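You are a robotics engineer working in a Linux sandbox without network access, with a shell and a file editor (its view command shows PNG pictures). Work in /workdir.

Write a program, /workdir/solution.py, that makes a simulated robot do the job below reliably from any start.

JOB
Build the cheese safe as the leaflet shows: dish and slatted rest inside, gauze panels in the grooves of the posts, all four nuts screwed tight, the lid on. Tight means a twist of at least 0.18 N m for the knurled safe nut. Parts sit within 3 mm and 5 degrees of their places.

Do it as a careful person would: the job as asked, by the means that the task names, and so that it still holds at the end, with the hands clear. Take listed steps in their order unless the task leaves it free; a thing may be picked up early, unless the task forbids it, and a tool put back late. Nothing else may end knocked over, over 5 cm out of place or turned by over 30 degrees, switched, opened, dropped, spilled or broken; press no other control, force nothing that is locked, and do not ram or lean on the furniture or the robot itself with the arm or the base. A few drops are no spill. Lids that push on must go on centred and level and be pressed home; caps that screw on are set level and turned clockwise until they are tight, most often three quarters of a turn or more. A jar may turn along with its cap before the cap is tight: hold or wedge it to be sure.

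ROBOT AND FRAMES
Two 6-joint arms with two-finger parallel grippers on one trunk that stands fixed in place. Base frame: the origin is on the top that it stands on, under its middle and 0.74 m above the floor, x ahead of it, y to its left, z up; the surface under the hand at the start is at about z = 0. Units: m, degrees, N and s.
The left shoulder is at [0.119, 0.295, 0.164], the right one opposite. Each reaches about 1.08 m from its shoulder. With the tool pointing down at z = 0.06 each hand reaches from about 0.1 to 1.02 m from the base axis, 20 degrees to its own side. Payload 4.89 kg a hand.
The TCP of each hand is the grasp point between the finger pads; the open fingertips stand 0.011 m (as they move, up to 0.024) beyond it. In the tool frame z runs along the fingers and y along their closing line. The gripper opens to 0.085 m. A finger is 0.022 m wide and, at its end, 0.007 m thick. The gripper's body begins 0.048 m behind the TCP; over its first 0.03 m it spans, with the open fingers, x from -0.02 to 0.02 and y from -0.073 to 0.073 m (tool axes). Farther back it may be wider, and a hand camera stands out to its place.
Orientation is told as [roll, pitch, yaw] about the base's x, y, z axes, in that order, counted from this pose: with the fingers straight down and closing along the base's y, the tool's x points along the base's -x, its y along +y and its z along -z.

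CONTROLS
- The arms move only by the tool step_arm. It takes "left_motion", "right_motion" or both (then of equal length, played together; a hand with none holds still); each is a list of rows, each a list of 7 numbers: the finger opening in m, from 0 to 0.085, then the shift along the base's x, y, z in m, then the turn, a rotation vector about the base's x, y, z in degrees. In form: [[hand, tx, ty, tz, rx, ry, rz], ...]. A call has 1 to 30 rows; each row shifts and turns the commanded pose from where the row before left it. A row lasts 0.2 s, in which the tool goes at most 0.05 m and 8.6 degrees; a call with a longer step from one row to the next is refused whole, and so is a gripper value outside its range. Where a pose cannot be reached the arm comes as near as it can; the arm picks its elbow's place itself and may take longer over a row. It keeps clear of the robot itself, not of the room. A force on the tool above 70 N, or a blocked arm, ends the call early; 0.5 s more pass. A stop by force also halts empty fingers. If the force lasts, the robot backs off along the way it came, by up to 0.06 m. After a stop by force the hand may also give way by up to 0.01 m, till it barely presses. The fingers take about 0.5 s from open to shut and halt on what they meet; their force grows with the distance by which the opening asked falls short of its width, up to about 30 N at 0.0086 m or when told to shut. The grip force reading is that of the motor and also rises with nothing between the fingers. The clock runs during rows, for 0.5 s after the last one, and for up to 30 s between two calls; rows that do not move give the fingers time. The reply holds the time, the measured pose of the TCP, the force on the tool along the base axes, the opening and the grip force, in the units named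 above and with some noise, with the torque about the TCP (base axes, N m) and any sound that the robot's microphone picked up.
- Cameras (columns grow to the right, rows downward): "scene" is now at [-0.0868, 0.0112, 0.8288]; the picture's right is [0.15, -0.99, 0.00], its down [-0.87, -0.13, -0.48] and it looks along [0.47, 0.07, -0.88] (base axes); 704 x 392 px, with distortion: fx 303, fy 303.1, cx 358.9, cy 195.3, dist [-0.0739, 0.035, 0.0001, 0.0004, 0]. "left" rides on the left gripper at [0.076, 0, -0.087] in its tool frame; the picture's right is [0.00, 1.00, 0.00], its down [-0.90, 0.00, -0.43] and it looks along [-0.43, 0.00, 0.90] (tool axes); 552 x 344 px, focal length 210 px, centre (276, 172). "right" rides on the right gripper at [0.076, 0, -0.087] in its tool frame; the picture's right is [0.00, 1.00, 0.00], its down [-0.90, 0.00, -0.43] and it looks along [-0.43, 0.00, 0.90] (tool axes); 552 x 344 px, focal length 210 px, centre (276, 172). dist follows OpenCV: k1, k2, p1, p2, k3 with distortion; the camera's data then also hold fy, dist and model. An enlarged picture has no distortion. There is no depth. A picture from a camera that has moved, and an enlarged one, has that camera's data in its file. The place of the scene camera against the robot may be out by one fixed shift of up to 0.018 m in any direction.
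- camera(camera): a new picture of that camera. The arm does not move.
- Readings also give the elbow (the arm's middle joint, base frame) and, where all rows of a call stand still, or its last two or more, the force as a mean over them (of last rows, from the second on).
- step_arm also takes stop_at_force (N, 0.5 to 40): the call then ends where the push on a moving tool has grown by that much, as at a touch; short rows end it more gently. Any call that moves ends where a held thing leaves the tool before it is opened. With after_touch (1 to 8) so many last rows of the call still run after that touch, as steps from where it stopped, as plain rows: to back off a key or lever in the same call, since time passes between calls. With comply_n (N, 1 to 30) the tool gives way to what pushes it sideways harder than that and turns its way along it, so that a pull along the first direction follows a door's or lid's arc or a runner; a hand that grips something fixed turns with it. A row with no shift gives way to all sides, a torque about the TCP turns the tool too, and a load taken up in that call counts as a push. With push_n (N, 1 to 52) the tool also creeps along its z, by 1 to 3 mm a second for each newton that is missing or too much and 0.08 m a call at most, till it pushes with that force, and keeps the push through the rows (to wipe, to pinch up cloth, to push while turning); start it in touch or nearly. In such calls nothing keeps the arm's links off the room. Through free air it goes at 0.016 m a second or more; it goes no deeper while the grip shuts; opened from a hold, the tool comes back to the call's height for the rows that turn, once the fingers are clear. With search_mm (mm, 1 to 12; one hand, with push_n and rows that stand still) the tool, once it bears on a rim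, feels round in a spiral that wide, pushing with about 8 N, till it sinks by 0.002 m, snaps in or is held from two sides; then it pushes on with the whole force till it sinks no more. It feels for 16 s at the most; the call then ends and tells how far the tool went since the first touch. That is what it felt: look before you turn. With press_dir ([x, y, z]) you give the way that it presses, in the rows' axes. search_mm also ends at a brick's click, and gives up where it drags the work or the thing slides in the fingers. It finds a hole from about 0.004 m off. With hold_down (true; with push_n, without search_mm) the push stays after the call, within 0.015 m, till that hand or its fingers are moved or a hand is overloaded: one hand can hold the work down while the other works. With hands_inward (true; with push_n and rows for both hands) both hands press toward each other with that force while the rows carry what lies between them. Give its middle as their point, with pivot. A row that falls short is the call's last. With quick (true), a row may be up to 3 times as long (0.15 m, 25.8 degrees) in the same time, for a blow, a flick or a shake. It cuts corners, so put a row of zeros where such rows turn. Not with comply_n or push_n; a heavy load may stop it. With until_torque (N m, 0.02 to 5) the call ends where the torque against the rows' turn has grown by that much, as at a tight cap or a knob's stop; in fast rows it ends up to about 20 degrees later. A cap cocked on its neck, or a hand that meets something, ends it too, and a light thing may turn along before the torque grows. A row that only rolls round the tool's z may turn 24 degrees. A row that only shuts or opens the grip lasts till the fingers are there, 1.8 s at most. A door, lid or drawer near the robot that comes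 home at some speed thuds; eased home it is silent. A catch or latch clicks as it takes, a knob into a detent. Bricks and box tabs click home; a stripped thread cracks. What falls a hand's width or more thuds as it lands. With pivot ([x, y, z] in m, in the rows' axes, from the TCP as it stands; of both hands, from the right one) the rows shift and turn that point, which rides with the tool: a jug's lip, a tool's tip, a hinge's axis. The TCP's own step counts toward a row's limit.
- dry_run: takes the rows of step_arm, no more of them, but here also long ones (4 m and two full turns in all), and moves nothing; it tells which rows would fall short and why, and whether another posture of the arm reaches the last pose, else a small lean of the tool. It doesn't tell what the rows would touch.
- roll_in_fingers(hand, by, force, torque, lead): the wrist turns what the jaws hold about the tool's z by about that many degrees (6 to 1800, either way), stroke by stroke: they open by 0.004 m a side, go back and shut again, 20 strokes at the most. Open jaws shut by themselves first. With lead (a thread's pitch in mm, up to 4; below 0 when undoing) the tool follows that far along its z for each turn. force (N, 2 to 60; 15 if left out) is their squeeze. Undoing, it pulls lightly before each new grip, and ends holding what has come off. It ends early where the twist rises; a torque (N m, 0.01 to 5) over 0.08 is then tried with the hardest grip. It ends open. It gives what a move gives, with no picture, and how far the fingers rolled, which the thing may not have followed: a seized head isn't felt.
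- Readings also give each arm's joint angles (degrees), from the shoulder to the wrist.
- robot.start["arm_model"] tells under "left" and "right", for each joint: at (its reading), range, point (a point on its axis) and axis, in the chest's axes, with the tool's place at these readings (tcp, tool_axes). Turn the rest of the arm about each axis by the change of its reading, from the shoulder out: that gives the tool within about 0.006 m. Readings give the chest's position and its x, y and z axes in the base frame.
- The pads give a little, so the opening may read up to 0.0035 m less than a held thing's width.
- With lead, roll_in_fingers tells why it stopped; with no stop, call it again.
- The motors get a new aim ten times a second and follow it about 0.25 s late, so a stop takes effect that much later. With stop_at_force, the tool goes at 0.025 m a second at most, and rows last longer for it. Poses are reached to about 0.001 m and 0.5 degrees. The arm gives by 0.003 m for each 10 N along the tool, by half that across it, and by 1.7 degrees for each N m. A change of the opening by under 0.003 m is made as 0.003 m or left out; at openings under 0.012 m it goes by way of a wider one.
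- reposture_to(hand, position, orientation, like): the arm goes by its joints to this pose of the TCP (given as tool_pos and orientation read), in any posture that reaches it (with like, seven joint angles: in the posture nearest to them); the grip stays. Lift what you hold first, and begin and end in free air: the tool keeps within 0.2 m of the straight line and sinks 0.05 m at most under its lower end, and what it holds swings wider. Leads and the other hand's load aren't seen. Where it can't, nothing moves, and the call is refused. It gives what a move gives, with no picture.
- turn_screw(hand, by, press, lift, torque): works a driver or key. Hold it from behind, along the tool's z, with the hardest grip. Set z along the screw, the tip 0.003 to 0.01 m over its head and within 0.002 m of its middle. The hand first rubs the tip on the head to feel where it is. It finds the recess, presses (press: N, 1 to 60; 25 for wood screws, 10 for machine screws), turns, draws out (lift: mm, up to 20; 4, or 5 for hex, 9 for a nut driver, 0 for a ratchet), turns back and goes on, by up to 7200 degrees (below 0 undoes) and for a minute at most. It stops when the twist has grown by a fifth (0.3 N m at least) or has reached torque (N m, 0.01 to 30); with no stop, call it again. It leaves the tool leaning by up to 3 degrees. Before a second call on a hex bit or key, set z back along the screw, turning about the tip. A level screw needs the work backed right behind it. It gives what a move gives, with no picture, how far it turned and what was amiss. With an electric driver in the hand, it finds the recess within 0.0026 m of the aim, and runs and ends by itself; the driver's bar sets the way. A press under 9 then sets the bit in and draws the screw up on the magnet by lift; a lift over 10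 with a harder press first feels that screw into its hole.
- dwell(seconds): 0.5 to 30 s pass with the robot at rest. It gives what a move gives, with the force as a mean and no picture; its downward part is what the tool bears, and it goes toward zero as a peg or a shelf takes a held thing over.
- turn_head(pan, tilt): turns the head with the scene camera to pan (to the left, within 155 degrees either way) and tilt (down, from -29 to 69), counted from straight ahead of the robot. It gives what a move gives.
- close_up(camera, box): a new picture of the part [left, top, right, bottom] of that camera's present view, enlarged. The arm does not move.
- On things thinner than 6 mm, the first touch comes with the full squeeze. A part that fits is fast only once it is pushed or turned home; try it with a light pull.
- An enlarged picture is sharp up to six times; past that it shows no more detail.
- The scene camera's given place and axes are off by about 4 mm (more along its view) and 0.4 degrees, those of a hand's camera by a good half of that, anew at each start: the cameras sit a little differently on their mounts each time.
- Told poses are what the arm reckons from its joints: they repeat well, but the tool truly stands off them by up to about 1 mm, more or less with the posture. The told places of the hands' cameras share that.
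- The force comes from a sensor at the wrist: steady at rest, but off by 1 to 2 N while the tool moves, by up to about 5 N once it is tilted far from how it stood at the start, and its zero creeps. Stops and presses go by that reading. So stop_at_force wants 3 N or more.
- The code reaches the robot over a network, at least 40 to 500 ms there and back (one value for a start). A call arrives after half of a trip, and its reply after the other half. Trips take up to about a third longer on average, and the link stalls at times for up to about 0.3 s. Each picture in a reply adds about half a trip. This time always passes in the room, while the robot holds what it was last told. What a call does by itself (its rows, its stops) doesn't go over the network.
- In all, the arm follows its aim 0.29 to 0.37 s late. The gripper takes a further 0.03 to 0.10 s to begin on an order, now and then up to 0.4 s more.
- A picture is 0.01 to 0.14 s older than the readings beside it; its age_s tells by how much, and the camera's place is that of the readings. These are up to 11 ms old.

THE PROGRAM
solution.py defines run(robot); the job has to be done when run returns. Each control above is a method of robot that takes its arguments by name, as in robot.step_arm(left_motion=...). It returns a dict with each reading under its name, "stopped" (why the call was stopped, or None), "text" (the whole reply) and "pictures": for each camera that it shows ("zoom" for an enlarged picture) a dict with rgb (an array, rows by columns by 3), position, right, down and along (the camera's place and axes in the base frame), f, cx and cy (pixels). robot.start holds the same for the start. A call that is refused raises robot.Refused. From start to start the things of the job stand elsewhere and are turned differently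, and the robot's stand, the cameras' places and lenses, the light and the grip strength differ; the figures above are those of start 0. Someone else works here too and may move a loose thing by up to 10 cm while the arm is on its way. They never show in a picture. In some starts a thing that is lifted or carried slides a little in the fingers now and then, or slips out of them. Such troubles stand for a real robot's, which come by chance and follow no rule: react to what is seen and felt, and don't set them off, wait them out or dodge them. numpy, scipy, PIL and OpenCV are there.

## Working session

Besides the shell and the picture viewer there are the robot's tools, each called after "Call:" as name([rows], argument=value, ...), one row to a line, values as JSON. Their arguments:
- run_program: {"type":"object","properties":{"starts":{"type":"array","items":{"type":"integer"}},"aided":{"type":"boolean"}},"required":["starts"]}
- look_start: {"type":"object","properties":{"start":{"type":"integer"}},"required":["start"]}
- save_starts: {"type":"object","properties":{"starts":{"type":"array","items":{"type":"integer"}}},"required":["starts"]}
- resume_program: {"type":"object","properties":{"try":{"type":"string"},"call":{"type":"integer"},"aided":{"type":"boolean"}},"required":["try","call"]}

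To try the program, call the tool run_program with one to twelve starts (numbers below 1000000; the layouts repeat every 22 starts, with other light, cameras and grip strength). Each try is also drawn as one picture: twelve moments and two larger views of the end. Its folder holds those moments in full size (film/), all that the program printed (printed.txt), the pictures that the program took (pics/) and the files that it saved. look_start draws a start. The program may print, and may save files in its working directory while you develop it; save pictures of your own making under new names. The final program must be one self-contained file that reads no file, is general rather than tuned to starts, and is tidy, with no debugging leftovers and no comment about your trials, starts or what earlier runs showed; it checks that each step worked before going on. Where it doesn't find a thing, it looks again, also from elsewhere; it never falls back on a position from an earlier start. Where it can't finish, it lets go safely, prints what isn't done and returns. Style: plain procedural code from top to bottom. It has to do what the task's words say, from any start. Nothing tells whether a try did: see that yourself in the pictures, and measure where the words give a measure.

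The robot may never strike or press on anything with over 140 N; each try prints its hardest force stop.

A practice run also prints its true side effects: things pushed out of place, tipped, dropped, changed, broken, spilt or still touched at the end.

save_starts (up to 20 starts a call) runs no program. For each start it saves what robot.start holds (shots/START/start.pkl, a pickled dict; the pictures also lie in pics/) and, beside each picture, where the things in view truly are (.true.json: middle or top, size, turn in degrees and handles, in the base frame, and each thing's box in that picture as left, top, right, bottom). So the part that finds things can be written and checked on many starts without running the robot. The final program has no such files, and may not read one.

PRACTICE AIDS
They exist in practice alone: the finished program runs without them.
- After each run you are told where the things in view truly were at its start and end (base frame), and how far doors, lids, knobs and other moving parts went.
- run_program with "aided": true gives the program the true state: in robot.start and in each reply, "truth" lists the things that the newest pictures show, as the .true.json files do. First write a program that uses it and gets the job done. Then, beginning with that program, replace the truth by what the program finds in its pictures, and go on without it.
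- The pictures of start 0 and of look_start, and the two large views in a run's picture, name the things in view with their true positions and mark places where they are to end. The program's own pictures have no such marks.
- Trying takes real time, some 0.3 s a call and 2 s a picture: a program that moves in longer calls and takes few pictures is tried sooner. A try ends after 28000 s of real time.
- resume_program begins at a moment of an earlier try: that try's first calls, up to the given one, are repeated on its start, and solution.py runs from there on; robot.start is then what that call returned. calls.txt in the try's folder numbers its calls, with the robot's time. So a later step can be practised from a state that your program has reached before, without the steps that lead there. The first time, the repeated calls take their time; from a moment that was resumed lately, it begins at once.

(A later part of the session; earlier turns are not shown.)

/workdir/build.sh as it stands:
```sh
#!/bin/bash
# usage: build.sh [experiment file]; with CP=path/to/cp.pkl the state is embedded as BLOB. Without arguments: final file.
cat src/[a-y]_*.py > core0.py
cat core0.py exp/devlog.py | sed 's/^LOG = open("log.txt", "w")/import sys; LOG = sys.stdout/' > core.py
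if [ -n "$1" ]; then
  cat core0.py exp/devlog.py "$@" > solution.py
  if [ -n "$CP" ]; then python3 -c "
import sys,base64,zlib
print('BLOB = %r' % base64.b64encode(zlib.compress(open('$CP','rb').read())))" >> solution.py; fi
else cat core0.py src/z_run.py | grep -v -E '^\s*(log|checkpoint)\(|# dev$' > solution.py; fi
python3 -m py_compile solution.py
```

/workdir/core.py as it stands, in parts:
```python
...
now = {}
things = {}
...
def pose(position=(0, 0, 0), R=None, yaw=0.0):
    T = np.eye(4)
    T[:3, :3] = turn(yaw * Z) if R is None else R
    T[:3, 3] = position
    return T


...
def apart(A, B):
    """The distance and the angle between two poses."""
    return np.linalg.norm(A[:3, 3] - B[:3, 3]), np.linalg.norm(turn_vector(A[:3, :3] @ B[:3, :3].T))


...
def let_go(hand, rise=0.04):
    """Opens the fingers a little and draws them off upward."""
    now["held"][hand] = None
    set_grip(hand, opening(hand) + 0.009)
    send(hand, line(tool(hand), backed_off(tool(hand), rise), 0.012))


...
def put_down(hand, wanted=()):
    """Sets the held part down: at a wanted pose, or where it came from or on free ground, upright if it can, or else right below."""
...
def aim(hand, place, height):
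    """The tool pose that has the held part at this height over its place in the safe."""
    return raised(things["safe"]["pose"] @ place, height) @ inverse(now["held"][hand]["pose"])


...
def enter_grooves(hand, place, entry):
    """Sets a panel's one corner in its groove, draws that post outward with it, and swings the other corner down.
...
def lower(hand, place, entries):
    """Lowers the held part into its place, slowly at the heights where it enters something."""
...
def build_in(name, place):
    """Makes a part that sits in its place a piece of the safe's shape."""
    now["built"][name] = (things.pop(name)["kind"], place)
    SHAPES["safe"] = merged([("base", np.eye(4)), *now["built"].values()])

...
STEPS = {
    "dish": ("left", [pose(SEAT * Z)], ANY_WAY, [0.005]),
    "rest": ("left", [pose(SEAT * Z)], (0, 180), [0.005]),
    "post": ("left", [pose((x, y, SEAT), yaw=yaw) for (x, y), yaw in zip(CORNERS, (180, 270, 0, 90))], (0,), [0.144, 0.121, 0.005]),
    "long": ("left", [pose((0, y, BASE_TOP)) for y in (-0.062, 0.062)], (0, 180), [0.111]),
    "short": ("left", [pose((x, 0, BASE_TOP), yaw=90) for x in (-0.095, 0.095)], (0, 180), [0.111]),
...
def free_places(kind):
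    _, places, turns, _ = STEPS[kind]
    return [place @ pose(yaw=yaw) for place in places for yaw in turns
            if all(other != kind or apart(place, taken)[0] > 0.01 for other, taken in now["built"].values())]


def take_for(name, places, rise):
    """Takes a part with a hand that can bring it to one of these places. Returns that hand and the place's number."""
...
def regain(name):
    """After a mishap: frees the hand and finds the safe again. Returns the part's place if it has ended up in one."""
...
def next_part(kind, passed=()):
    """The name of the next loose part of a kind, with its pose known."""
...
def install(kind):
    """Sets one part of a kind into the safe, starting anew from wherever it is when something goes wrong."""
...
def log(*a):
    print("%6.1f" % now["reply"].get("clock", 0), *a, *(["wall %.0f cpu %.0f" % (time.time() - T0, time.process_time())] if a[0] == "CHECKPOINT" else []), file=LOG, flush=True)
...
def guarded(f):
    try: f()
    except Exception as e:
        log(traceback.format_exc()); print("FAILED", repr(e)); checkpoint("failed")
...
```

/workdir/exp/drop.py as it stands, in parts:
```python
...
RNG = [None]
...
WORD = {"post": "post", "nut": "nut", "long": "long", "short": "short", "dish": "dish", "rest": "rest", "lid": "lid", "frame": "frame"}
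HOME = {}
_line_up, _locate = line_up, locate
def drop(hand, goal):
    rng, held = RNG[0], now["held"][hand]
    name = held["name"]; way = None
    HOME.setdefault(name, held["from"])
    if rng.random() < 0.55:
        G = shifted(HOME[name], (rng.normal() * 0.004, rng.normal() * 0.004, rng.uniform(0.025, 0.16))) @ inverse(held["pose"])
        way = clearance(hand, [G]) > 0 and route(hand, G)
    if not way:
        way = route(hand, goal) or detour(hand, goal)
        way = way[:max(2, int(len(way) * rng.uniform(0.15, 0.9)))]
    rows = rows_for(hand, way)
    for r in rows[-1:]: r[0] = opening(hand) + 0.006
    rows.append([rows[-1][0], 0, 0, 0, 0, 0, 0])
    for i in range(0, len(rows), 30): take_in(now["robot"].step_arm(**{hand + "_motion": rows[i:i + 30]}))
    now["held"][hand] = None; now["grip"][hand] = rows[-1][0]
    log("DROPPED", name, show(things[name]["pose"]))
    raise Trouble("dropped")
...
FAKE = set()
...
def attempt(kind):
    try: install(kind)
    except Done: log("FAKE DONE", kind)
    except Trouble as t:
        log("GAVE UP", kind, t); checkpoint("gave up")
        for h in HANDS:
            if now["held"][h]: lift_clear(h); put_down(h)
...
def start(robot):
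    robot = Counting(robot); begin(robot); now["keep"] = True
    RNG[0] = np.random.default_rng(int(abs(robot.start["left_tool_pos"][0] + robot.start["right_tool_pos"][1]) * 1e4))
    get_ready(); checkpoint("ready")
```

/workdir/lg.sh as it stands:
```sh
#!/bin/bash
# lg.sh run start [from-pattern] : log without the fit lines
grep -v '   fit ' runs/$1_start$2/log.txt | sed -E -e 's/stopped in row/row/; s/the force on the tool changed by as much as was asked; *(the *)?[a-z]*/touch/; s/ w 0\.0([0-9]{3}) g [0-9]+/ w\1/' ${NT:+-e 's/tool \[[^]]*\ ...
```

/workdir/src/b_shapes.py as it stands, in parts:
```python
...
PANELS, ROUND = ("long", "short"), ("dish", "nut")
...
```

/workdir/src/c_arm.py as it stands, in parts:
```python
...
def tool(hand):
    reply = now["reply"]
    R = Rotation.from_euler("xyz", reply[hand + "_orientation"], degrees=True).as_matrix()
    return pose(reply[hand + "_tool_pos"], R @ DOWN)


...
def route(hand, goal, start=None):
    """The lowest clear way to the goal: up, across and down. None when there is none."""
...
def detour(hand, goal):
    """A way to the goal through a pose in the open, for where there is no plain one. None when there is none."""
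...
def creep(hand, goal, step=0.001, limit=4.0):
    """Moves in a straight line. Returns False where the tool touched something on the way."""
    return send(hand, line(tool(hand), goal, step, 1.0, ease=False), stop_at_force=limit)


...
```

```bash
cd /workdir && python3 - <<'EOF'
s=open('exp/drop.py').read()
s=s.replace('''        way = route(hand, goal) or detour(hand, goal)
''','''        way = route(hand, goal) or detour(hand, goal) or [tool(hand)] * 3
''').replace('if rng.random() < 0.55:','if rng.random() < NEAR[0]:').replace('HOME = {}','HOME = {}\nNEAR = [0.55]')
open('exp/drop.py','w').write(s)
EOF
cat > exp/p1.py <<'EOF'
DROPS = {}
def run(robot):
    def body():
        start(robot); rng = RNG[0]; keep = dict(STEPS)
        kind = "long" if rng.random() < 0.6 else "short"
        spot_ = STEPS[kind][1][rng.integers(2)]
        STEPS["post"] = (keep["post"][0], [p for p in keep["post"][1] if apart(p, spot_)[0] < 0.11], *keep["post"][2:])
        STEPS[kind] = (keep[kind][0], [spot_], *keep[kind][2:])
        install("post"); install("post")
        name = next_part(kind); places = free_places(kind)
        try:
            hand, number = take_for(name, [things["safe"]["pose"] @ p for p in places], 0.141); place = places[number]
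            bias = np.zeros(3)
            for i in range(7):
                _line_up(hand, place, 0.125)
                held = now["held"][hand]; true = held["pose"].copy()
                held["pose"] = true @ pose((bias[0], bias[1], 0), yaw=bias[2]); things[name]["pose"] = tool(hand) @ held["pose"]
                m = held["misses"]; ok = enter_grooves(hand, place, 0.111)
                log("RESULT", kind, ok, "misses", m, "bias", np.round(bias * (1e3, 1e3, 1), 2))
                held["pose"] = true
                creep(hand, aim(hand, place, 0.131), 0.005, 20.0)
                if ok or held["misses"] > 4:
                    held["misses"] = 0
                    bias = rng.uniform(-1, 1, 3) * (0.0025, 0.0018, 0.45 if kind == "long" else 0.7)
            _line_up(hand, place, 0.125)
            if lower(hand, place, [0.111]):
                let_go(hand); build_in(name, place)
            else:
                creep(hand, aim(hand, place, 0.131), 0.005, 20.0); put_down(hand)
        except Trouble as t:
            log("TROUBLE", t); regain(name); things.pop(name, None)
        STEPS.update(keep)
        DROPS.update(long=1, short=1); FAKE.update(PANELS); NEAR[0] = 0.85
        for other in [n for n in things if things[n]["kind"] in PANELS][::-1][:2]:
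            if other in things and now["reply"]["clock"] < 680:
                k = things[other]["kind"]
                globals()["next_part"] = lambda kind, passed=(), other=other: None if passed else other
                attempt(k)
    guarded(body)
EOF
./build.sh exp/drop.py exp/p1.py
```

```text
(no output)
```

Call:
run_program(starts=[240,241,222,235,236,233,234,238,239,177,179,186], aided=true)

```text
start 240: the program ran to its end; ended at 772 s after 384 calls; force stops 0; side effects: none; picture: runs/035_start240/film.png
truly, at the start (base frame, m): grooved safe post middle [0.225, 0.484, 0.066], turned 90.0 degrees; grooved safe post middle [0.225, 0.418, 0.066], turned 90.0 degrees; grooved safe post middle [0.225, 0.352, 0.066], turned 90.0 degrees; long gauze panel middle [0.375, 0.385, 0.063], turned -90.0 degrees; long gauze panel middle [0.44, 0.385, 0.063], turned -90.0 degrees; short gauze panel middle [0.305, 0.454, 0.063], turned -90.0 degrees; short gauze panel middle [0.305, 0.316, 0.063], turned -90.0 degrees; little vinegar dish middle [0.61, 0.303, 0.018], turned 0.0 degrees; slatted cheese rest middle [0.587, 0.422, 0.026], turned 89.0 degrees; safe top frame middle [0.386, -0.285, 0.024], turned -90.0 degrees; cheese safe lid middle [0.242, -0.233, 0.03], turned -90.0 degrees; knurled safe nut middle [0.134, -0.22, 0.009], turned -178.0 degrees; knurled safe nut middle [0.215, -0.399, 0.017], turned -90.0 degrees; knurled safe nut middle [0.271, -0.347, 0.017], turned -90.0 degrees; knurled safe nut middle [0.271, -0.399, 0.017], turned -90.0 degrees; cheese safe leaflet middle [0.577, -0.36, 0.133], turned -90.0 degrees
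truly, at the end (base frame, m): cheese safe base middle [0.407, 0.051, 0.08], turned -90.0 degrees; grooved safe post middle [0.225, 0.484, 0.066], turned 90.0 degrees; grooved safe post middle [0.225, 0.418, 0.066], turned 90.0 degrees; grooved safe post middle [0.346, -0.045, 0.073], turned 0.0 degrees; grooved safe post middle [0.469, -0.044, 0.073], turned 90.0 degrees; long gauze panel middle [0.375, 0.385, 0.063], turned -90.0 degrees; long gauze panel middle [0.501, 0.385, 0.035], turned -92.0 degrees; short gauze panel middle [0.241, 0.052, 0.055], turned -180.0 degrees; short gauze panel middle [0.408, -0.045, 0.076], turned -180.0 degrees; little vinegar dish middle [0.61, 0.303, 0.018], turned 0.0 degrees; slatted cheese rest middle [0.587, 0.422, 0.026], turned 89.0 degrees; safe top frame middle [0.386, -0.285, 0.024], turned -90.0 degrees; cheese safe lid middle [0.242, -0.233, 0.03], turned -90.0 degrees; knurled safe nut middle [0.134, -0.22, 0.009], turned -178.0 degrees; knurled safe nut middle [0.215, -0.399, 0.017], turned -90.0 degrees; knurled safe nut middle [0.271, -0.347, 0.017], turned -90.0 degrees

start 241: the program ran to its end; ended at 741 s after 419 calls; force stops 0; side effects: none; picture: runs/035_start241/film.png
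truly, at the start (base frame, m): cheese safe base middle [0.193, -0.013, 0.08], turned -92.0 degrees; grooved safe post middle [0.175, 0.368, 0.066], turned 90.0 degrees; grooved safe post middle [0.175, 0.302, 0.066], turned 90.0 degrees; grooved safe post middle [0.175, 0.236, 0.066], turned 90.0 degrees; long gauze panel middle [0.325, 0.335, 0.063], turned -90.0 degrees; long gauze panel middle [0.39, 0.335, 0.063], turned -90.0 degrees; short gauze panel middle [0.255, 0.404, 0.063], turned -90.0 degrees; short gauze panel middle [0.255, 0.266, 0.063], turned -90.0 degrees; little vinegar dish middle [0.555, 0.202, 0.017], turned -57.0 degrees; slatted cheese rest middle [0.543, 0.373, 0.03], turned -74.0 degrees; safe top frame middle [0.336, -0.335, 0.024], turned -90.0 degrees; cheese safe lid middle [0.192, -0.283, 0.03], turned -90.0 degrees; knurled safe nut middle [0.179, -0.465, 0.017], turned -83.0 degrees; knurled safe nut middle [0.221, -0.397, 0.017], turned -90.0 degrees; knurled safe nut middle [0.221, -0.449, 0.017], turned -90.0 degrees; cheese safe leaflet middle [0.527, -0.41, 0.133], turned -90.0 degrees
truly, at the end (base frame, m):

start 222: the program ran to its end; ended at 766 s after 421 calls; force stops 0; side effects: none; picture: runs/035_start222/film.png
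truly, at the start (base frame, m): cheese safe base middle [0.21, 0.177, 0.08], turned -27.0 degrees; grooved safe post middle [0.225, 0.584, 0.066], turned 90.0 degrees; grooved safe post middle [0.225, 0.518, 0.066], turned 90.0 degrees; grooved safe post middle [0.225, 0.452, 0.066], turned 90.0 degrees; grooved safe post middle [0.225, 0.386, 0.066], turned 90.0 degrees; long gauze panel middle [0.375, 0.485, 0.063], turned -90.0 degrees; long gauze panel middle [0.44, 0.485, 0.063], turned -90.0 degrees; short gauze panel middle [0.305, 0.554, 0.063], turned -90.0 degrees; short gauze panel middle [0.305, 0.416, 0.063], turned -90.0 degrees; little vinegar dish middle [0.562, 0.373, 0.018], turned 34.0 degrees; slatted cheese rest middle [0.576, 0.61, 0.022], turned 140.0 degrees; safe top frame middle [0.386, -0.185, 0.024], turned -90.0 degrees; cheese safe lid middle [0.242, -0.133, 0.03], turned -90.0 degrees; knurled safe nut middle [0.146, -0.157, 0.009], turned -39.0 degrees; knurled safe nut middle [0.215, -0.299, 0.017], turned -90.0 degrees; knurled safe nut middle [0.271, -0.247, 0.017], turned -90.0 degrees
truly, at the end (base frame, m): cheese safe base middle [0.411, 0.149, 0.08], turned -89.0 degrees; grooved safe post middle [0.21, 0.579, 0.068], turned 91.0 degrees; grooved safe post middle [0.214, 0.524, 0.068], turned 91.0 degrees; grooved safe post middle [0.472, 0.244, 0.073], turned -179.0 degrees; grooved safe post middle [0.474, 0.054, 0.073], turned 92.0 degrees; long gauze panel middle [0.373, 0.484, 0.063], turned -89.0 degrees; long gauze panel middle [0.473, 0.149, 0.076], turned 90.0 degrees; short gauze panel middle [0.288, 0.589, 0.023], turned -89.0 degrees; short gauze panel middle [0.248, 0.421, 0.022], turned -89.0 degrees;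 little vinegar dish middle [0.562, 0.373, 0.018], turned 34.0 degrees; slatted cheese rest middle [0.576, 0.61, 0.022], turned 140.0 degrees; safe top frame middle [0.386, -0.185, 0.024], turned -90.0 degrees; cheese safe lid middle [0.242, -0.133, 0.03], turned -90.0 degrees; knurled safe nut middle [0.146, -0.157, 0.009], turned -39.0 degrees; knurled safe nut middle [0.215, -0.299, 0.017], turned -90.0 degrees; knurled safe nut middle [0.271, -0.247, 0.017], turned -90.0 degrees

start 235: the program ran to its end; ended at 712 s after 375 calls; force stops 0; side effects: none; picture: runs/035_start235/film.png
truly, at the start (base frame, m): cheese safe base middle [0.216, -0.039, 0.08], turned 122.0 degrees; grooved safe post middle [0.275, 0.384, 0.066], turned 90.0 degrees; grooved safe post middle [0.275, 0.318, 0.066], turned 90.0 degrees; grooved safe post middle [0.275, 0.252, 0.066], turned 90.0 degrees; grooved safe post middle [0.275, 0.186, 0.066], turned 90.0 degrees; long gauze panel middle [0.425, 0.285, 0.063], turned -90.0 degrees; long gauze panel middle [0.49, 0.285, 0.063], turned -90.0 degrees; short gauze panel middle [0.355, 0.354, 0.063], turned -90.0 degrees; short gauze panel middle [0.355, 0.216, 0.063], turned -90.0 degrees; little vinegar dish middle [0.563, 0.163, 0.018], turned 159.0 degrees; slatted cheese rest middle [0.627, 0.386, 0.026], turned -31.0 degrees; safe top frame middle [0.436, -0.385, 0.024], turned -90.0 degrees; cheese safe lid middle [0.292, -0.333, 0.03], turned -90.0 degrees; knurled safe nut middle [0.16, -0.379, 0.009], turned 120.0 degrees; knurled safe nut middle [0.275, -0.491, 0.017], turned 19.0 degrees; knurled safe nut middle [0.39, -0.236, 0.009], turned 86.0 degrees
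truly, at the end (base frame, m): cheese safe base middle [0.413, -0.047, 0.08], turned 91.0 degrees; grooved safe post middle [0.276, 0.384, 0.066], turned 90.0 degrees; grooved safe post middle [0.276, 0.318, 0.066], turned 90.0 degrees; grooved safe post middle [0.474, 0.049, 0.073], turned -179.0 degrees; grooved safe post middle [0.476, -0.141, 0.073], turned 91.0 degrees; long gauze panel middle [0.426, 0.285, 0.063], turned -90.0 degrees; long gauze panel middle [0.491, 0.29, 0.063], turned -90.0 degrees; short gauze panel middle [0.356, 0.356, 0.063], turned -89.0 degrees; short gauze panel middle [0.285, 0.221, 0.021], turned -90.0 degrees; little vinegar dish middle [0.563, 0.163, 0.018], turned 159.0 degrees; slatted cheese rest middle [0.627, 0.386, 0.026], turned -31.0 degrees; safe top frame middle [0.436, -0.385, 0.024], turned -90.0 degrees; cheese safe lid middle [0.292, -0.333, 0.03], turned -90.0 degrees; knurled safe nut middle [0.16, -0.379, 0.009], turned 120.0 degrees; knurled safe nut middle [0.275, -0.491, 0.017], turned 19.0 degrees; knurled safe nut middle [0.39, -0.236, 0.009], turned 86.0 degrees

start 236: the program ran to its end; ended at 639 s after 383 calls; force stops 0; side effects: none; picture: runs/035_start236/film.png
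truly, at the start (base frame, m): cheese safe base middle [0.209, 0.025, 0.08], turned -36.0 degrees; grooved safe post middle [0.275, 0.434, 0.066], turned 90.0 degrees; grooved safe post middle [0.275, 0.368, 0.066], turned 90.0 degrees; grooved safe post middle [0.275, 0.302, 0.066], turned 90.0 degrees; grooved safe post middle [0.275, 0.236, 0.066], turned 90.0 degrees; long gauze panel middle [0.425, 0.335, 0.063], turned -90.0 degrees; long gauze panel middle [0.49, 0.335, 0.063], turned -90.0 degrees; short gauze panel middle [0.355, 0.404, 0.063], turned -90.0 degrees; short gauze panel middle [0.355, 0.266, 0.063], turned -90.0 degrees; little vinegar dish middle [0.624, 0.193, 0.014], turned -49.0 degrees; slatted cheese rest middle [0.627, 0.381, 0.03], turned -98.0 degrees; safe top frame middle [0.436, -0.335, 0.024], turned -90.0 degrees; cheese safe lid middle [0.292, -0.283, 0.03], turned -90.0 degrees; knurled safe nut middle [0.149, -0.321, 0.009], turned 179.0 degrees; knurled safe nut middle [0.234, -0.479, 0.01], turned 87.0 degrees; knurled safe nut middle [0.321, -0.397, 0.017], turned -90.0 degrees
truly, at the end (base frame, m): cheese safe base middle [0.408, 0.0, 0.08], turned -89.0 degrees; grooved safe post middle [0.266, 0.434, 0.067], turned 90.0 degrees; grooved safe post middle [0.266, 0.368, 0.067], turned 90.0 degrees; grooved safe post middle [0.345, 0.094, 0.073], turned -89.0 degrees; grooved safe post middle [0.348, -0.096, 0.073], turned 3.0 degrees; long gauze panel middle [0.426, 0.335, 0.063], turned -90.0 degrees; long gauze panel middle [0.346, -0.001, 0.076], turned 90.0 degrees; short gauze panel middle [0.342, 0.404, 0.023], turned -90.0 degrees; short gauze panel middle [0.355, 0.266, 0.063], turned -90.0 degrees; little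 vinegar dish middle [0.624, 0.193, 0.014], turned -49.0 degrees; slatted cheese rest middle [0.627, 0.381, 0.03], turned -98.0 degrees; safe top frame middle [0.436, -0.335, 0.024], turned -90.0 degrees; cheese safe lid middle [0.292, -0.283, 0.03], turned -90.0 degrees; knurled safe nut middle [0.149, -0.321, 0.009], turned 179.0 degrees; knurled safe nut middle [0.234, -0.479, 0.01], turned 87.0 degrees; knurled safe nut middle [0.321, -0.397, 0.017], turned -90.0 degrees

start 233: the program ran to its end; ended at 938 s after 524 calls; force stops 0; side effects: none; picture: runs/035_start233/film.png
truly, at the start (base frame, m): cheese safe base middle [0.251, 0.161, 0.08], turned -124.0 degrees; long gauze panel middle [0.375, 0.485, 0.063], turned -90.0 degrees; long gauze panel middle [0.44, 0.485, 0.063], turned -90.0 degrees; short gauze panel middle [0.305, 0.554, 0.063], turned -90.0 degrees; short gauze panel middle [0.305, 0.416, 0.063], turned -90.0 degrees; little vinegar dish middle [0.566, 0.367, 0.018], turned 29.0 degrees; slatted cheese rest middle [0.601, 0.56, 0.027], turned 107.0 degrees; safe top frame middle [0.386, -0.185, 0.024], turned -90.0 degrees; cheese safe lid middle [0.242, -0.133, 0.03], turned -90.0 degrees; knurled safe nut middle [0.197, -0.255, 0.017], turned 10.0 degrees; knurled safe nut middle [0.215, -0.299, 0.017], turned -90.0 degrees; knurled safe nut middle [0.256, -0.248, 0.017], turned 43.0 degrees; knurled safe nut middle [0.271, -0.299, 0.017], turned -90.0 degrees; safe shelf board middle [0.54, 0.485, 0.004], turned -90.0 degrees; safe panel board middle [0.33, 0.485, 0.01], turned -90.0 degrees; cheese safe leaflet middle [0.577, -0.26, 0.133], turned -90.0 degrees
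truly, at the end (base frame, m): cheese safe base middle [0.41, 0.15, 0.08], turned -90.0 degrees; grooved safe post middle [0.215, 0.584, 0.067], turned 90.0 degrees; grooved safe post middle [0.215, 0.518, 0.067], turned 90.0 degrees; grooved safe post middle [0.348, 0.245, 0.073], turned -90.0 degrees; grooved safe post middle [0.473, 0.245, 0.073], turned 179.0 degrees; long gauze panel middle [0.369, 0.486, 0.063], turned -90.0 degrees; long gauze panel middle [0.446, 0.496, 0.063], turned -90.0 degrees; short gauze panel middle [0.266, 0.554, 0.054], turned -90.0 degrees; short gauze panel middle [0.414, 0.351, 0.011], turned 147.0 degrees; little vinegar dish middle [0.566, 0.367, 0.018], turned 29.0 degrees; slatted cheese rest middle [0.601, 0.56, 0.027], turned 107.0 degrees; safe top frame middle [0.386, -0.185, 0.024], turned -90.0 degrees; cheese safe lid middle [0.242, -0.133, 0.03], turned -90.0 degrees; knurled safe nut middle [0.197, -0.255, 0.017], turned 10.0 degrees; knurled safe nut middle [0.215, -0.299, 0.017], turned -90.0 degrees; knurled safe nut middle [0.256, -0.248, 0.017], turned 43.0 degrees

start 234: the program ran to its end; ended at 797 s after 430 calls; force stops 0; side effects: none; picture: runs/035_start234/film.png
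truly, at the start (base frame, m): cheese safe base middle [0.224, 0.12, 0.08], turned 59.0 degrees; grooved safe post middle [0.225, 0.584, 0.066], turned 90.0 degrees; grooved safe post middle [0.225, 0.518, 0.066], turned 90.0 degrees; grooved safe post middle [0.225, 0.452, 0.066], turned 90.0 degrees; grooved safe post middle [0.225, 0.386, 0.066], turned 90.0 degrees; long gauze panel middle [0.375, 0.485, 0.063], turned -90.0 degrees; long gauze panel middle [0.44, 0.485, 0.063], turned -90.0 degrees; short gauze panel middle [0.305, 0.554, 0.063], turned -90.0 degrees; short gauze panel middle [0.305, 0.416, 0.063], turned -90.0 degrees; little vinegar dish middle [0.595, 0.341, 0.018], turned 24.0 degrees; slatted cheese rest middle [0.563, 0.453, 0.03], turned 91.0 degrees; safe top frame middle [0.386, -0.185, 0.024], turned -90.0 degrees; cheese safe lid middle [0.242, -0.133, 0.03], turned -90.0 degrees; knurled safe nut middle [0.204, -0.335, 0.013], turned -4.0 degrees; knurled safe nut middle [0.37, -0.34, 0.013], turned 180.0 degrees; knurled safe nut middle [0.271, -0.299, 0.017], turned -90.0 degrees
truly, at the end (base frame, m): cheese safe base middle [0.409, 0.149, 0.08], turned 89.0 degrees; grooved safe post middle [0.224, 0.584, 0.066], turned 90.0 degrees; grooved safe post middle [0.224, 0.518, 0.066], turned 90.0 degrees; grooved safe post middle [0.346, 0.055, 0.073], turned -1.0 degrees; grooved safe post middle [0.469, 0.053, 0.073], turned 90.0 degrees; long gauze panel middle [0.379, 0.485, 0.063], turned -90.0 degrees; long gauze panel middle [0.479, 0.487, 0.041], turned -86.0 degrees; short gauze panel middle [0.239, 0.15, 0.054], turned -90.0 degrees; short gauze panel middle [0.408, 0.054, 0.076], turned 179.0 degrees; little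 vinegar dish middle [0.595, 0.341, 0.018], turned 24.0 degrees; slatted cheese rest middle [0.563, 0.453, 0.03], turned 91.0 degrees; safe top frame middle [0.386, -0.185, 0.024], turned -90.0 degrees; cheese safe lid middle [0.242, -0.133, 0.03], turned -90.0 degrees; knurled safe nut middle [0.079, -0.22, 0.009], turned -10.0 degrees; knurled safe nut middle [0.204, -0.335, 0.013], turned -4.0 degrees; knurled safe nut middle [0.37, -0.34, 0.013], turned 180.0 degrees

start 238: the program ran to its end; ended at 829 s after 415 calls; force stops 0; side effects: none; picture: runs/035_start238/film.png
truly, at the start (base frame, m): cheese safe base middle [0.192, 0.136, 0.08], turned -97.0 degrees; grooved safe post middle [0.275, 0.534, 0.066], turned 90.0 degrees; grooved safe post middle [0.275, 0.468, 0.066], turned 90.0 degrees; grooved safe post middle [0.275, 0.402, 0.066], turned 90.0 degrees; grooved safe post middle [0.275, 0.336, 0.066], turned 90.0 degrees; long gauze panel middle [0.425, 0.435, 0.063], turned -90.0 degrees; long gauze panel middle [0.49, 0.435, 0.063], turned -90.0 degrees; short gauze panel middle [0.355, 0.504, 0.063], turned -90.0 degrees; short gauze panel middle [0.355, 0.366, 0.063], turned -90.0 degrees; little vinegar dish middle [0.617, 0.346, 0.018], turned -118.0 degrees; slatted cheese rest middle [0.622, 0.565, 0.026], turned 17.0 degrees; safe top frame middle [0.436, -0.235, 0.024], turned -90.0 degrees; cheese safe lid middle [0.292, -0.183, 0.03], turned -90.0 degrees; knurled safe nut middle [0.162, -0.219, 0.009], turned -120.0 degrees; knurled safe nut middle [0.259, -0.361, 0.017], turned -39.0 degrees; knurled safe nut middle [0.44, -0.09, 0.01], turned 63.0 degrees
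truly, at the end (base frame, m): cheese safe base middle [0.409, 0.104, 0.08], turned -89.0 degrees; grooved safe post middle [0.275, 0.534, 0.066], turned 90.0 degrees; grooved safe post middle [0.275, 0.468, 0.066], turned 90.0 degrees; grooved safe post middle [0.346, 0.199, 0.073], turned -88.0 degrees; grooved safe post middle [0.47, 0.2, 0.073], turned -179.0 degrees; long gauze panel middle [0.431, 0.445, 0.063], turned -90.0 degrees; long gauze panel middle [0.49, 0.435, 0.063], turned -90.0 degrees; short gauze panel middle [0.355, 0.505, 0.063], turned -90.0 degrees; short gauze panel middle [0.365, 0.322, 0.021], turned 115.0 degrees; little vinegar dish middle [0.617, 0.346, 0.018], turned -118.0 degrees; slatted cheese rest middle [0.622, 0.565, 0.026], turned 17.0 degrees; safe top frame middle [0.436, -0.235, 0.024], turned -90.0 degrees; cheese safe lid middle [0.292, -0.183, 0.03], turned -90.0 degrees; knurled safe nut middle [0.162, -0.219, 0.009], turned -120.0 degrees; knurled safe nut middle [0.259, -0.361, 0.017], turned -39.0 degrees; knurled safe nut middle [0.321, -0.349, 0.017], turned -90.0 degrees

start 239: the program ran to its end; ended at 729 s after 381 calls; force stops 0; side effects: none; picture: runs/035_start239/film.png
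truly, at the start (base frame, m): cheese safe base middle [0.293, -0.094, 0.08], turned 155.0 degrees; grooved safe post middle [0.225, 0.384, 0.066], turned 90.0 degrees; grooved safe post middle [0.225, 0.318, 0.066], turned 90.0 degrees; grooved safe post middle [0.225, 0.252, 0.066], turned 90.0 degrees; grooved safe post middle [0.225, 0.186, 0.066], turned 90.0 degrees; long gauze panel middle [0.375, 0.285, 0.063], turned -90.0 degrees; long gauze panel middle [0.44, 0.285, 0.063], turned -90.0 degrees; short gauze panel middle [0.305, 0.354, 0.063], turned -90.0 degrees; short gauze panel middle [0.305, 0.216, 0.063], turned -90.0 degrees; little vinegar dish middle [0.583, 0.165, 0.018], turned 176.0 degrees; slatted cheese rest middle [0.577, 0.284, 0.03], turned 83.0 degrees; safe top frame middle [0.386, -0.385, 0.024], turned -90.0 degrees; cheese safe lid middle [0.242, -0.333, 0.03], turned -90.0 degrees; knurled safe nut middle [0.191, -0.494, 0.017], turned -124.0 degrees; knurled safe nut middle [0.271, -0.447, 0.017], turned -90.0 degrees; knurled safe nut middle [0.271, -0.499, 0.017], turned -90.0 degrees
truly, at the end (base frame, m): cheese safe base middle [0.411, -0.047, 0.08], turned 92.0 degrees; grooved safe post middle [0.224, 0.384, 0.066], turned 90.0 degrees; grooved safe post middle [0.224, 0.318, 0.066], turned 90.0 degrees; grooved safe post middle [0.47, 0.051, 0.073], turned -178.0 degrees; grooved safe post middle [0.476, -0.14, 0.073], turned 92.0 degrees; long gauze panel middle [0.374, 0.285, 0.063], turned -90.0 degrees; long gauze panel middle [0.473, -0.045, 0.076], turned 92.0 degrees; short gauze panel middle [0.304, 0.35, 0.063], turned -90.0 degrees; short gauze panel middle [0.25, 0.213, 0.022], turned -90.0 degrees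; little vinegar dish middle [0.583, 0.165, 0.018], turned 176.0 degrees; slatted cheese rest middle [0.577, 0.284, 0.03], turned 83.0 degrees; safe top frame middle [0.386, -0.385, 0.024], turned -90.0 degrees; cheese safe lid middle [0.242, -0.333, 0.03], turned -90.0 degrees; knurled safe nut middle [0.144, -0.313, 0.009], turned -102.0 degrees; knurled safe nut middle [0.191, -0.494, 0.017], turned -124.0 degrees; knurled safe nut middle [0.271, -0.447, 0.017], turned -90.0 degrees

start 177: the program ran to its end; ended at 702 s after 398 calls; force stops 0; side effects: none; picture: runs/035_start177/film.png
truly, at the start (base frame, m): cheese safe base middle [0.186, 0.068, 0.08], turned -67.0 degrees; grooved safe post middle [0.225, 0.484, 0.066], turned 90.0 degrees; grooved safe post middle [0.225, 0.418, 0.066], turned 90.0 degrees; grooved safe post middle [0.225, 0.352, 0.066], turned 90.0 degrees; grooved safe post middle [0.225, 0.286, 0.066], turned 90.0 degrees; long gauze panel middle [0.375, 0.385, 0.063], turned -90.0 degrees; long gauze panel middle [0.44, 0.385, 0.063], turned -90.0 degrees; short gauze panel middle [0.305, 0.454, 0.063], turned -90.0 degrees; short gauze panel middle [0.305, 0.316, 0.063], turned -90.0 degrees; little vinegar dish middle [0.551, 0.24, 0.014], turned 110.0 degrees; slatted cheese rest middle [0.602, 0.5, 0.026], turned 86.0 degrees; safe top frame middle [0.386, -0.285, 0.024], turned -90.0 degrees; cheese safe lid middle [0.242, -0.233, 0.03], turned -90.0 degrees; knurled safe nut middle [0.215, -0.399, 0.017], turned -90.0 degrees; knurled safe nut middle [0.271, -0.347, 0.017], turned -90.0 degrees; knurled safe nut middle [0.26, -0.416, 0.017], turned 38.0 degrees
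truly, at the end (base frame, m): cheese safe base middle [0.405, 0.046, 0.08], turned -92.0 degrees; grooved safe post middle [0.225, 0.484, 0.066], turned 90.0 degrees; grooved safe post middle [0.225, 0.418, 0.066], turned 90.0 degrees; grooved safe post middle [0.339, -0.046, 0.073], turned -3.0 degrees; grooved safe post middle [0.463, -0.051, 0.073], turned 87.0 degrees; long gauze panel middle [0.375, 0.385, 0.063], turned -90.0 degrees; long gauze panel middle [0.44, 0.385, 0.063], turned -90.0 degrees; short gauze panel middle [0.424, 0.179, 0.02], turned -154.0 degrees; short gauze panel middle [0.248, 0.32, 0.022], turned -90.0 degrees; little vinegar dish middle [0.551, 0.24, 0.014], turned 110.0 degrees; slatted cheese rest middle [0.602, 0.5, 0.026], turned 86.0 degrees; safe top frame middle [0.386, -0.285, 0.024], turned -90.0 degrees; cheese safe lid middle [0.242, -0.233, 0.03], turned -90.0 degrees; knurled safe nut middle [0.096, -0.29, 0.009], turned -128.0 degrees; knurled safe nut middle [0.215, -0.399, 0.017], turned -90.0 degrees; knurled safe nut middle [0.271, -0.347, 0.017], turned -90.0 degrees

start 179: the program ran to its end; ended at 759 s after 399 calls; force stops 0; side effects: none; picture: runs/035_start179/film.png
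truly, at the start (base frame, m): cheese safe base middle [0.201, 0.06, 0.08], turned 99.0 degrees; grooved safe post middle [0.275, 0.484, 0.066], turned 90.0 degrees; grooved safe post middle [0.275, 0.418, 0.066], turned 90.0 degrees; grooved safe post middle [0.275, 0.352, 0.066], turned 90.0 degrees; grooved safe post middle [0.275, 0.286, 0.066], turned 90.0 degrees; long gauze panel middle [0.425, 0.385, 0.063], turned -90.0 degrees; long gauze panel middle [0.49, 0.385, 0.063], turned -90.0 degrees; short gauze panel middle [0.355, 0.454, 0.063], turned -90.0 degrees; short gauze panel middle [0.355, 0.316, 0.063], turned -90.0 degrees; little vinegar dish middle [0.635, 0.269, 0.018], turned -9.0 degrees; slatted cheese rest middle [0.65, 0.484, 0.026], turned -117.0 degrees; safe top frame middle [0.436, -0.285, 0.024], turned -90.0 degrees; cheese safe lid middle [0.292, -0.233, 0.03], turned -90.0 degrees; knurled safe nut middle [0.265, -0.399, 0.017], turned -90.0 degrees; knurled safe nut middle [0.321, -0.347, 0.017], turned -90.0 degrees; knurled safe nut middle [0.321, -0.399, 0.017], turned -90.0 degrees
truly, at the end (base frame, m): cheese safe base middle [0.408, 0.051, 0.08], turned 90.0 degrees; grooved safe post middle [0.275, 0.484, 0.066], turned 90.0 degrees; grooved safe post middle [0.275, 0.418, 0.066], turned 90.0 degrees; grooved safe post middle [0.347, 0.146, 0.073], turned -89.0 degrees; grooved safe post middle [0.346, -0.044, 0.073], turned 0.0 degrees; long gauze panel middle [0.346, 0.051, 0.076], turned 90.0 degrees; long gauze panel middle [0.49, 0.385, 0.063], turned -90.0 degrees; short gauze panel middle [0.412, 0.459, 0.021], turned -90.0 degrees; short gauze panel middle [0.409, 0.18, 0.021], turned -156.0 degrees; little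 vinegar dish middle [0.635, 0.269, 0.018], turned -9.0 degrees; slatted cheese rest middle [0.65, 0.484, 0.026], turned -117.0 degrees; safe top frame middle [0.436, -0.285, 0.024], turned -90.0 degrees; cheese safe lid middle [0.292, -0.233, 0.03], turned -90.0 degrees; knurled safe nut middle [0.099, -0.274, 0.009], turned -4.0 degrees; knurled safe nut middle [0.265, -0.399, 0.017], turned -90.0 degrees; knurled safe nut middle [0.321, -0.347, 0.017], turned -90.0 degrees

start 186: the program ran to its end; ended at 158 s after 63 calls; force stops 0; side effects: none; picture: runs/035_start186/film.png
truly, at the start (base frame, m): cheese safe base middle [0.211, 0.13, 0.08], turned 81.0 degrees; grooved safe post middle [0.275, 0.584, 0.066], turned 90.0 degrees; grooved safe post middle [0.275, 0.518, 0.066], turned 90.0 degrees; grooved safe post middle [0.275, 0.452, 0.066], turned 90.0 degrees; grooved safe post middle [0.275, 0.386, 0.066], turned 90.0 degrees; long gauze panel middle [0.425, 0.485, 0.063], turned -90.0 degrees; long gauze panel middle [0.49, 0.485, 0.063], turned -90.0 degrees; short gauze panel middle [0.355, 0.554, 0.063], turned -90.0 degrees; short gauze panel middle [0.355, 0.416, 0.063], turned -90.0 degrees; little vinegar dish middle [0.596, 0.342, 0.014], turned 166.0 degrees; slatted cheese rest middle [0.638, 0.572, 0.026], turned 64.0 degrees; safe top frame middle [0.436, -0.185, 0.024], turned -90.0 degrees; cheese safe lid middle [0.292, -0.133, 0.03], turned -90.0 degrees; knurled safe nut middle [0.15, -0.145, 0.009], turned 36.0 degrees; knurled safe nut middle [0.244, -0.313, 0.017], turned -121.0 degrees; knurled safe nut middle [0.313, -0.253, 0.017], turned 44.0 degrees
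truly, at the end (base frame, m): cheese safe base middle [0.409, 0.151, 0.08], turned 90.0 degrees; grooved safe post middle [0.275, 0.584, 0.066], turned 90.0 degrees; grooved safe post middle [0.275, 0.518, 0.066], turned 90.0 degrees; grooved safe post middle [0.275, 0.452, 0.066], turned 90.0 degrees; grooved safe post middle [0.275, 0.386, 0.066], turned 90.0 degrees; long gauze panel middle [0.425, 0.485, 0.063], turned -90.0 degrees; long gauze panel middle [0.49, 0.485, 0.063], turned -90.0 degrees; short gauze panel middle [0.355, 0.554, 0.063], turned -90.0 degrees; short gauze panel middle [0.355, 0.416, 0.063], turned -90.0 degrees; little vinegar dish middle [0.596, 0.342, 0.014], turned 166.0 degrees; slatted cheese rest middle [0.638, 0.572, 0.026], turned 64.0 degrees; safe top frame middle [0.436, -0.185, 0.024], turned -90.0 degrees; cheese safe lid middle [0.292, -0.133, 0.03], turned -90.0 degrees; knurled safe nut middle [0.15, -0.145, 0.009], turned 36.0 degrees; knurled safe nut middle [0.244, -0.313, 0.017], turned -121.0 degrees; knurled safe nut middle [0.313, -0.253, 0.017], turned 44.0 degrees
FAILED Trouble('the left camera has no good view of the base')
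```

```bash
cd /workdir && for d in runs/035_*; do echo "== $d"; grep -E "RESULT" $d/log.txt | sed -E 's/ +/ /g' | cut -d' ' -f4- | tr '\n' ';' | sed 's/misses //g; s/bias //g'; echo; grep -E "TROUBLE|SLIP|HARD" $d/log.txt | grep -v dropped | cut -c1-110; done; ./lg.sh 035 186 | tail -22; grep "   fit" runs/035_start186/log.txt | tail -22
```

```text
== runs/035_start177
short True 0 [0. 0. 0.];short True 0 [ 1.11 -0.06 -0.68];short True 0 [-2.02 -0.8 0.04];short True 0 [-2.02 -1.62 -0.46];short True 0 [ 1.76 -1.34 0.36];short False 0 [ 2.18 -1.43 -0.34];short False 1 [ 2.18 -1.43 -0.34];
== runs/035_start179
long True 0 [0. 0. 0.];long False 0 [ 2.4 -0.93 -0.25];long True 0 [ 2.4 -0.93 -0.25];long True 0 [ 2.28 -1.43 -0.04];long True 0 [-0.12 0.22 -0.27];long True 0 [ 0.04 -1.7 -0.41];long True 0 [-1.87 -0.6 0.2 ];
== runs/035_start186

 114.6 TROUBLE the left camera has no good view of the base
== runs/035_start222
long True 0 [0. 0. 0.];long True 0 [-0.06 0.83 -0.38];long True 0 [-1.28 1.13 0.24];long True 0 [-0.5 0.53 -0.43];long True 0 [ 1.75 -0.75 -0. ];long True 0 [ 2.48 0.97 -0.38];long False 0 [ 1.64 1.47 -0.15];
 627.3 TROUBLE the short 3 is not where it was
== runs/035_start233

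 249.6 SLIP short 2 tool [402.8 277.9 279.0 | 0.7 -0.2 12.6] F [0.8, -0.2, 0.7] T [0.02, 0.13, -0.01] w 0.0000
 249.6 TROUBLE the short 2 slipped out of the fingers
 392.2 TROUBLE the left arm has no clear way
 442.1 TROUBLE the left arm has no clear way
 492.8 TROUBLE the left arm has no clear way
 542.4 TROUBLE the left arm has no clear way
 590.6 TROUBLE the left arm has no clear way
 639.4 TROUBLE the left arm has no clear way
 685.6 TROUBLE the left arm has no clear way
 732.3 TROUBLE the left arm has no clear way
 778.6 TROUBLE the left arm has no clear way
 822.8 TROUBLE the left arm has no clear way
 866.6 TROUBLE the left arm has no clear way
 910.4 TROUBLE the left arm has no clear way
== runs/035_start234
short True 0 [0. 0. 0.];short True 0 [-1.27 -0.25 -0.39];short True 0 [-1.6 -1.45 0.14];short True 0 [-1.45 1.68 0.56];short True 0 [-1.61 1.2 -0.59];short True 0 [0.48 0.63 0.42];short True 0 [ 0.84 0.57 -0.1 ];
== runs/035_start235
long True 0 [0. 0. 0.];long True 0 [2.03 1.01 0.41];long False 0 [-0.49 -1.21 -0.39];long False 1 [-0.49 -1.21 -0.39];long False 2 [-0.49 -1.21 -0.39];long False 3 [-0.49 -1.21 -0.39];long False 4 [-0.49 -1.21 -0.39];
== runs/035_start236
long True 0 [0. 0. 0.];long True 0 [0.81 1.12 0.38];long True 0 [1. 0.12 0.12];long True 0 [-1.61 -0.06 0.04];long True 0 [1.95 0.34 0.08];long True 0 [0.26 1.25 0.02];long True 0 [ 0.7 1.01 -0.43];
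== runs/035_start238
short True 0 [0. 0. 0.];short True 0 [ 2.17 0.08 -0.16];short False 0 [ 0.92 -1.1 -0.54];short False 1 [ 0.92 -1.1 -0.54];short True 2 [ 0.92 -1.1 -0.54];short True 0 [ 1.33 -0.7 0.48];short True 0 [-2.09 0.82 0.15];
 652.7 TROUBLE the fingers did not get hold of the short 2
== runs/035_start239
long True 0 [0. 0. 0.];long True 0 [-0.92 0.55 0.27];long True 0 [ 0.69 0.82 -0.32];long False 0 [ 0.63 -1.57 0.29];long True 0 [ 0.63 -1.57 0.29];long False 0 [ 2.23 0.3 -0.18];long True 1 [ 2.23 0.3 -0.18];
 575.8 SLIP short 3 tool [305.1 352.1 155.7 | 2.3 -0.2 89.7] F [-0.3, -0.2, -0.4] T [0.02, -0.05, -0.02] w 0.0
 575.8 TROUBLE the short 3 slipped out of the fingers
== runs/035_start240
short True 0 [0. 0. 0.];short True 0 [-0.38 0.4 -0.28];short True 0 [ 1.55 -1. 0.2 ];short True 0 [-1.49 0.38 0.2 ];short True 0 [-2.18 -1.36 -0.08];short True 0 [2.31 0.23 0.56];short True 0 [-0.36 -1.52 -0.4 ];
== runs/035_start241
short True 0 [0. 0. 0.];short True 0 [ 2.48 -0.51 0.21];short True 0 [ 1.98 -1.27 -0.61];short True 0 [ 1.56 -1.22 -0.55];short True 0 [-0.27 -0.43 0.06];short True 0 [ 0.85 1.72 -0.47];short True 0 [-0.12 0.23 0.06];
 587.5 TROUBLE the short 3 is not where it was
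  52.1 refit lid [291.2 -131.7 11.3 | -0.5 -0.9 89.8] 0.74
  52.1 drag room 0.0034688590714970742
  69.7 in slot [-40.7 0.2 37.7 | -179.9 -0.0 89.7] tool [204.5 90.2 39.1 | 0.1 0.1 -9.4] F [0.2, 0.2, 0.3] T [-0.04, 0.05, -0.01] w472
 114.6 TROUBLE the left camera has no good view of the base
 121.7 spots []
 121.7 kept k_001_safe.pkl
 121.7 option [411.1 152.1 6.9 | 0.2 -0.5 -90.0] 0.53 gap 5.7
 121.7 inspected safe 2 [411.1 152.1 7.0 | 0.0 -0.0 -89.9] 0.55 hunt [0.57 0.42 0.38]
 121.7 option [409.6 152.4 30.3 | 179.5 4.8 -89.5] 0.88 gap -47.5
 121.7 inspected safe 2 [409.6 152.4 30.3 | 179.5 4.8 -89.5] 0.88 hunt [0.57 0.42 0.38]
 121.7 option [417.2 153.2 4.1 | 13.9 -3.0 91.9] 0.16 gap -18.9
 121.7 inspected safe 2 [417.2 153.2 4.1 | 13.9 -3.0 91.9] 0.16 hunt [0.57 0.42 0.38]
 132.7 kept k_002_safe.pkl
 132.7 option [408.8 152.7 30.5 | -177.9 4.6 -89.1] 0.72 gap -49.2
 132.7 option [411.1 152.3 6.8 | -0.9 0.6 90.3] 0.48 gap 4.6
 132.7 inspected safe 2 [408.8 152.7 30.5 | -177.9 4.6 -89.1] 0.72 hunt [0.65 0.37 0.36]
 132.7 LOCATED safe [ 0.412  0.159 -0.049] tilt 175 TRUE [([0.409, 0.151, 0.08], 90.0, 0)]
 157.6 Traceback (most recent call last):
<run_path>.Trouble: the left camera has no good view of the base
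During handling of the above exception, another exception occurred:
<run_path>.Trouble: the left camera has no good view of the base
 157.6 CHECKPOINT failed call 63 wall 964 cpu 22
  33.3    fit safe [207.4 127.3 -2.0 | -0.0 -0.0 81.0] share 0.57 0.68 0.48 395 colour 1.00 zoom 1.4
  38.9    fit safe [209.6 135.4 -2.3 | 0.0 -0.2 80.8] share 0.61 0.68 0.55 400 colour 0.99 zoom 1.2
  38.9    fit safe [210.6 130.7 -2.6 | 0.1 -0.2 80.9] share 0.63 0.71 0.56 1218 colour 1.00 zoom 1.2
  57.1    fit safe [211.1 130.5 1.5 | 0.1 -0.2 80.9] share 0.67 0.76 0.59 363 colour 0.99 zoom 1.2
  89.4    fit safe [409.5 151.7 1.2 | 0.0 -0.1 89.6] share 0.72 0.78 0.66 372 colour 1.00 zoom 1.2
  99.6    fit safe [411.0 149.6 1.8 | 0.1 -0.1 90.0] share 0.36 0.48 0.27 413 colour 1.00 zoom 1.2
 109.2    fit safe [406.9 150.4 2.5 | 0.1 -0.0 90.0] share 0.37 0.49 0.29 413 colour 1.00 zoom 1.2
 114.6    fit safe [411.0 152.2 5.8 | -0.1 0.0 90.2] share 0.53 0.60 0.48 411 colour 1.00 zoom 1.3
 121.7    fit safe [411.1 152.1 7.0 | 0.3 -0.4 -90.0] share 0.53 0.62 0.46 824 colour 1.00 zoom 1.0
 121.7    fit safe [411.1 152.1 6.9 | 0.2 -0.5 -90.0] share 0.53 0.62 0.46 824 colour 1.00 zoom 1.0
 121.7    fit safe [411.1 152.1 7.0 | 0.0 -0.0 -89.9] share 0.55 0.62 0.49 822 colour 1.00 zoom 1.0
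 121.7    fit safe [409.5 152.3 30.3 | 179.6 4.8 -89.5] share 0.93 0.95 0.91 26 colour 1.00 zoom 1.0
 121.7    fit safe [409.6 152.4 30.3 | 179.5 4.8 -89.5] share 0.88 0.94 0.83 27 colour 1.00 zoom 1.0
 121.7    fit safe [420.8 152.6 5.6 | 12.6 -3.5 92.7] share 0.17 0.27 0.11 820 colour 1.00 zoom 1.0
 121.7    fit safe [417.2 153.2 4.1 | 13.9 -3.0 91.9] share 0.16 0.28 0.09 822 colour 1.00 zoom 1.0
 132.7    fit safe [408.9 153.1 30.5 | -178.6 4.1 -89.2] share 0.42 0.78 0.23 32 colour 1.00 zoom 1.6
 132.7    fit safe [408.8 152.7 30.5 | -177.9 4.6 -89.1] share 0.72 0.89 0.58 28 colour 1.00 zoom 1.6
 132.7    fit safe [411.2 152.2 6.8 | -0.9 0.6 90.3] share 0.47 0.57 0.40 728 colour 1.00 zoom 1.6
 132.7    fit safe [411.1 152.3 6.8 | -0.9 0.6 90.3] share 0.48 0.57 0.40 728 colour 1.00 zoom 1.6
 142.5    fit safe [408.8 152.7 30.5 | -177.9 4.6 -89.1] share 0.00 0.57 0.40 728 colour 1.00 zoom 1.7
 152.1    fit safe [408.8 152.7 30.5 | -177.9 4.6 -89.1] share 0.00 0.57 0.40 728 colour 1.00 zoom 1.9
 157.6    fit safe [408.8 152.7 30.5 | -177.9 4.6 -89.1] share 0.00 0.57 0.40 728 colour 0.96 zoom 2.0
```

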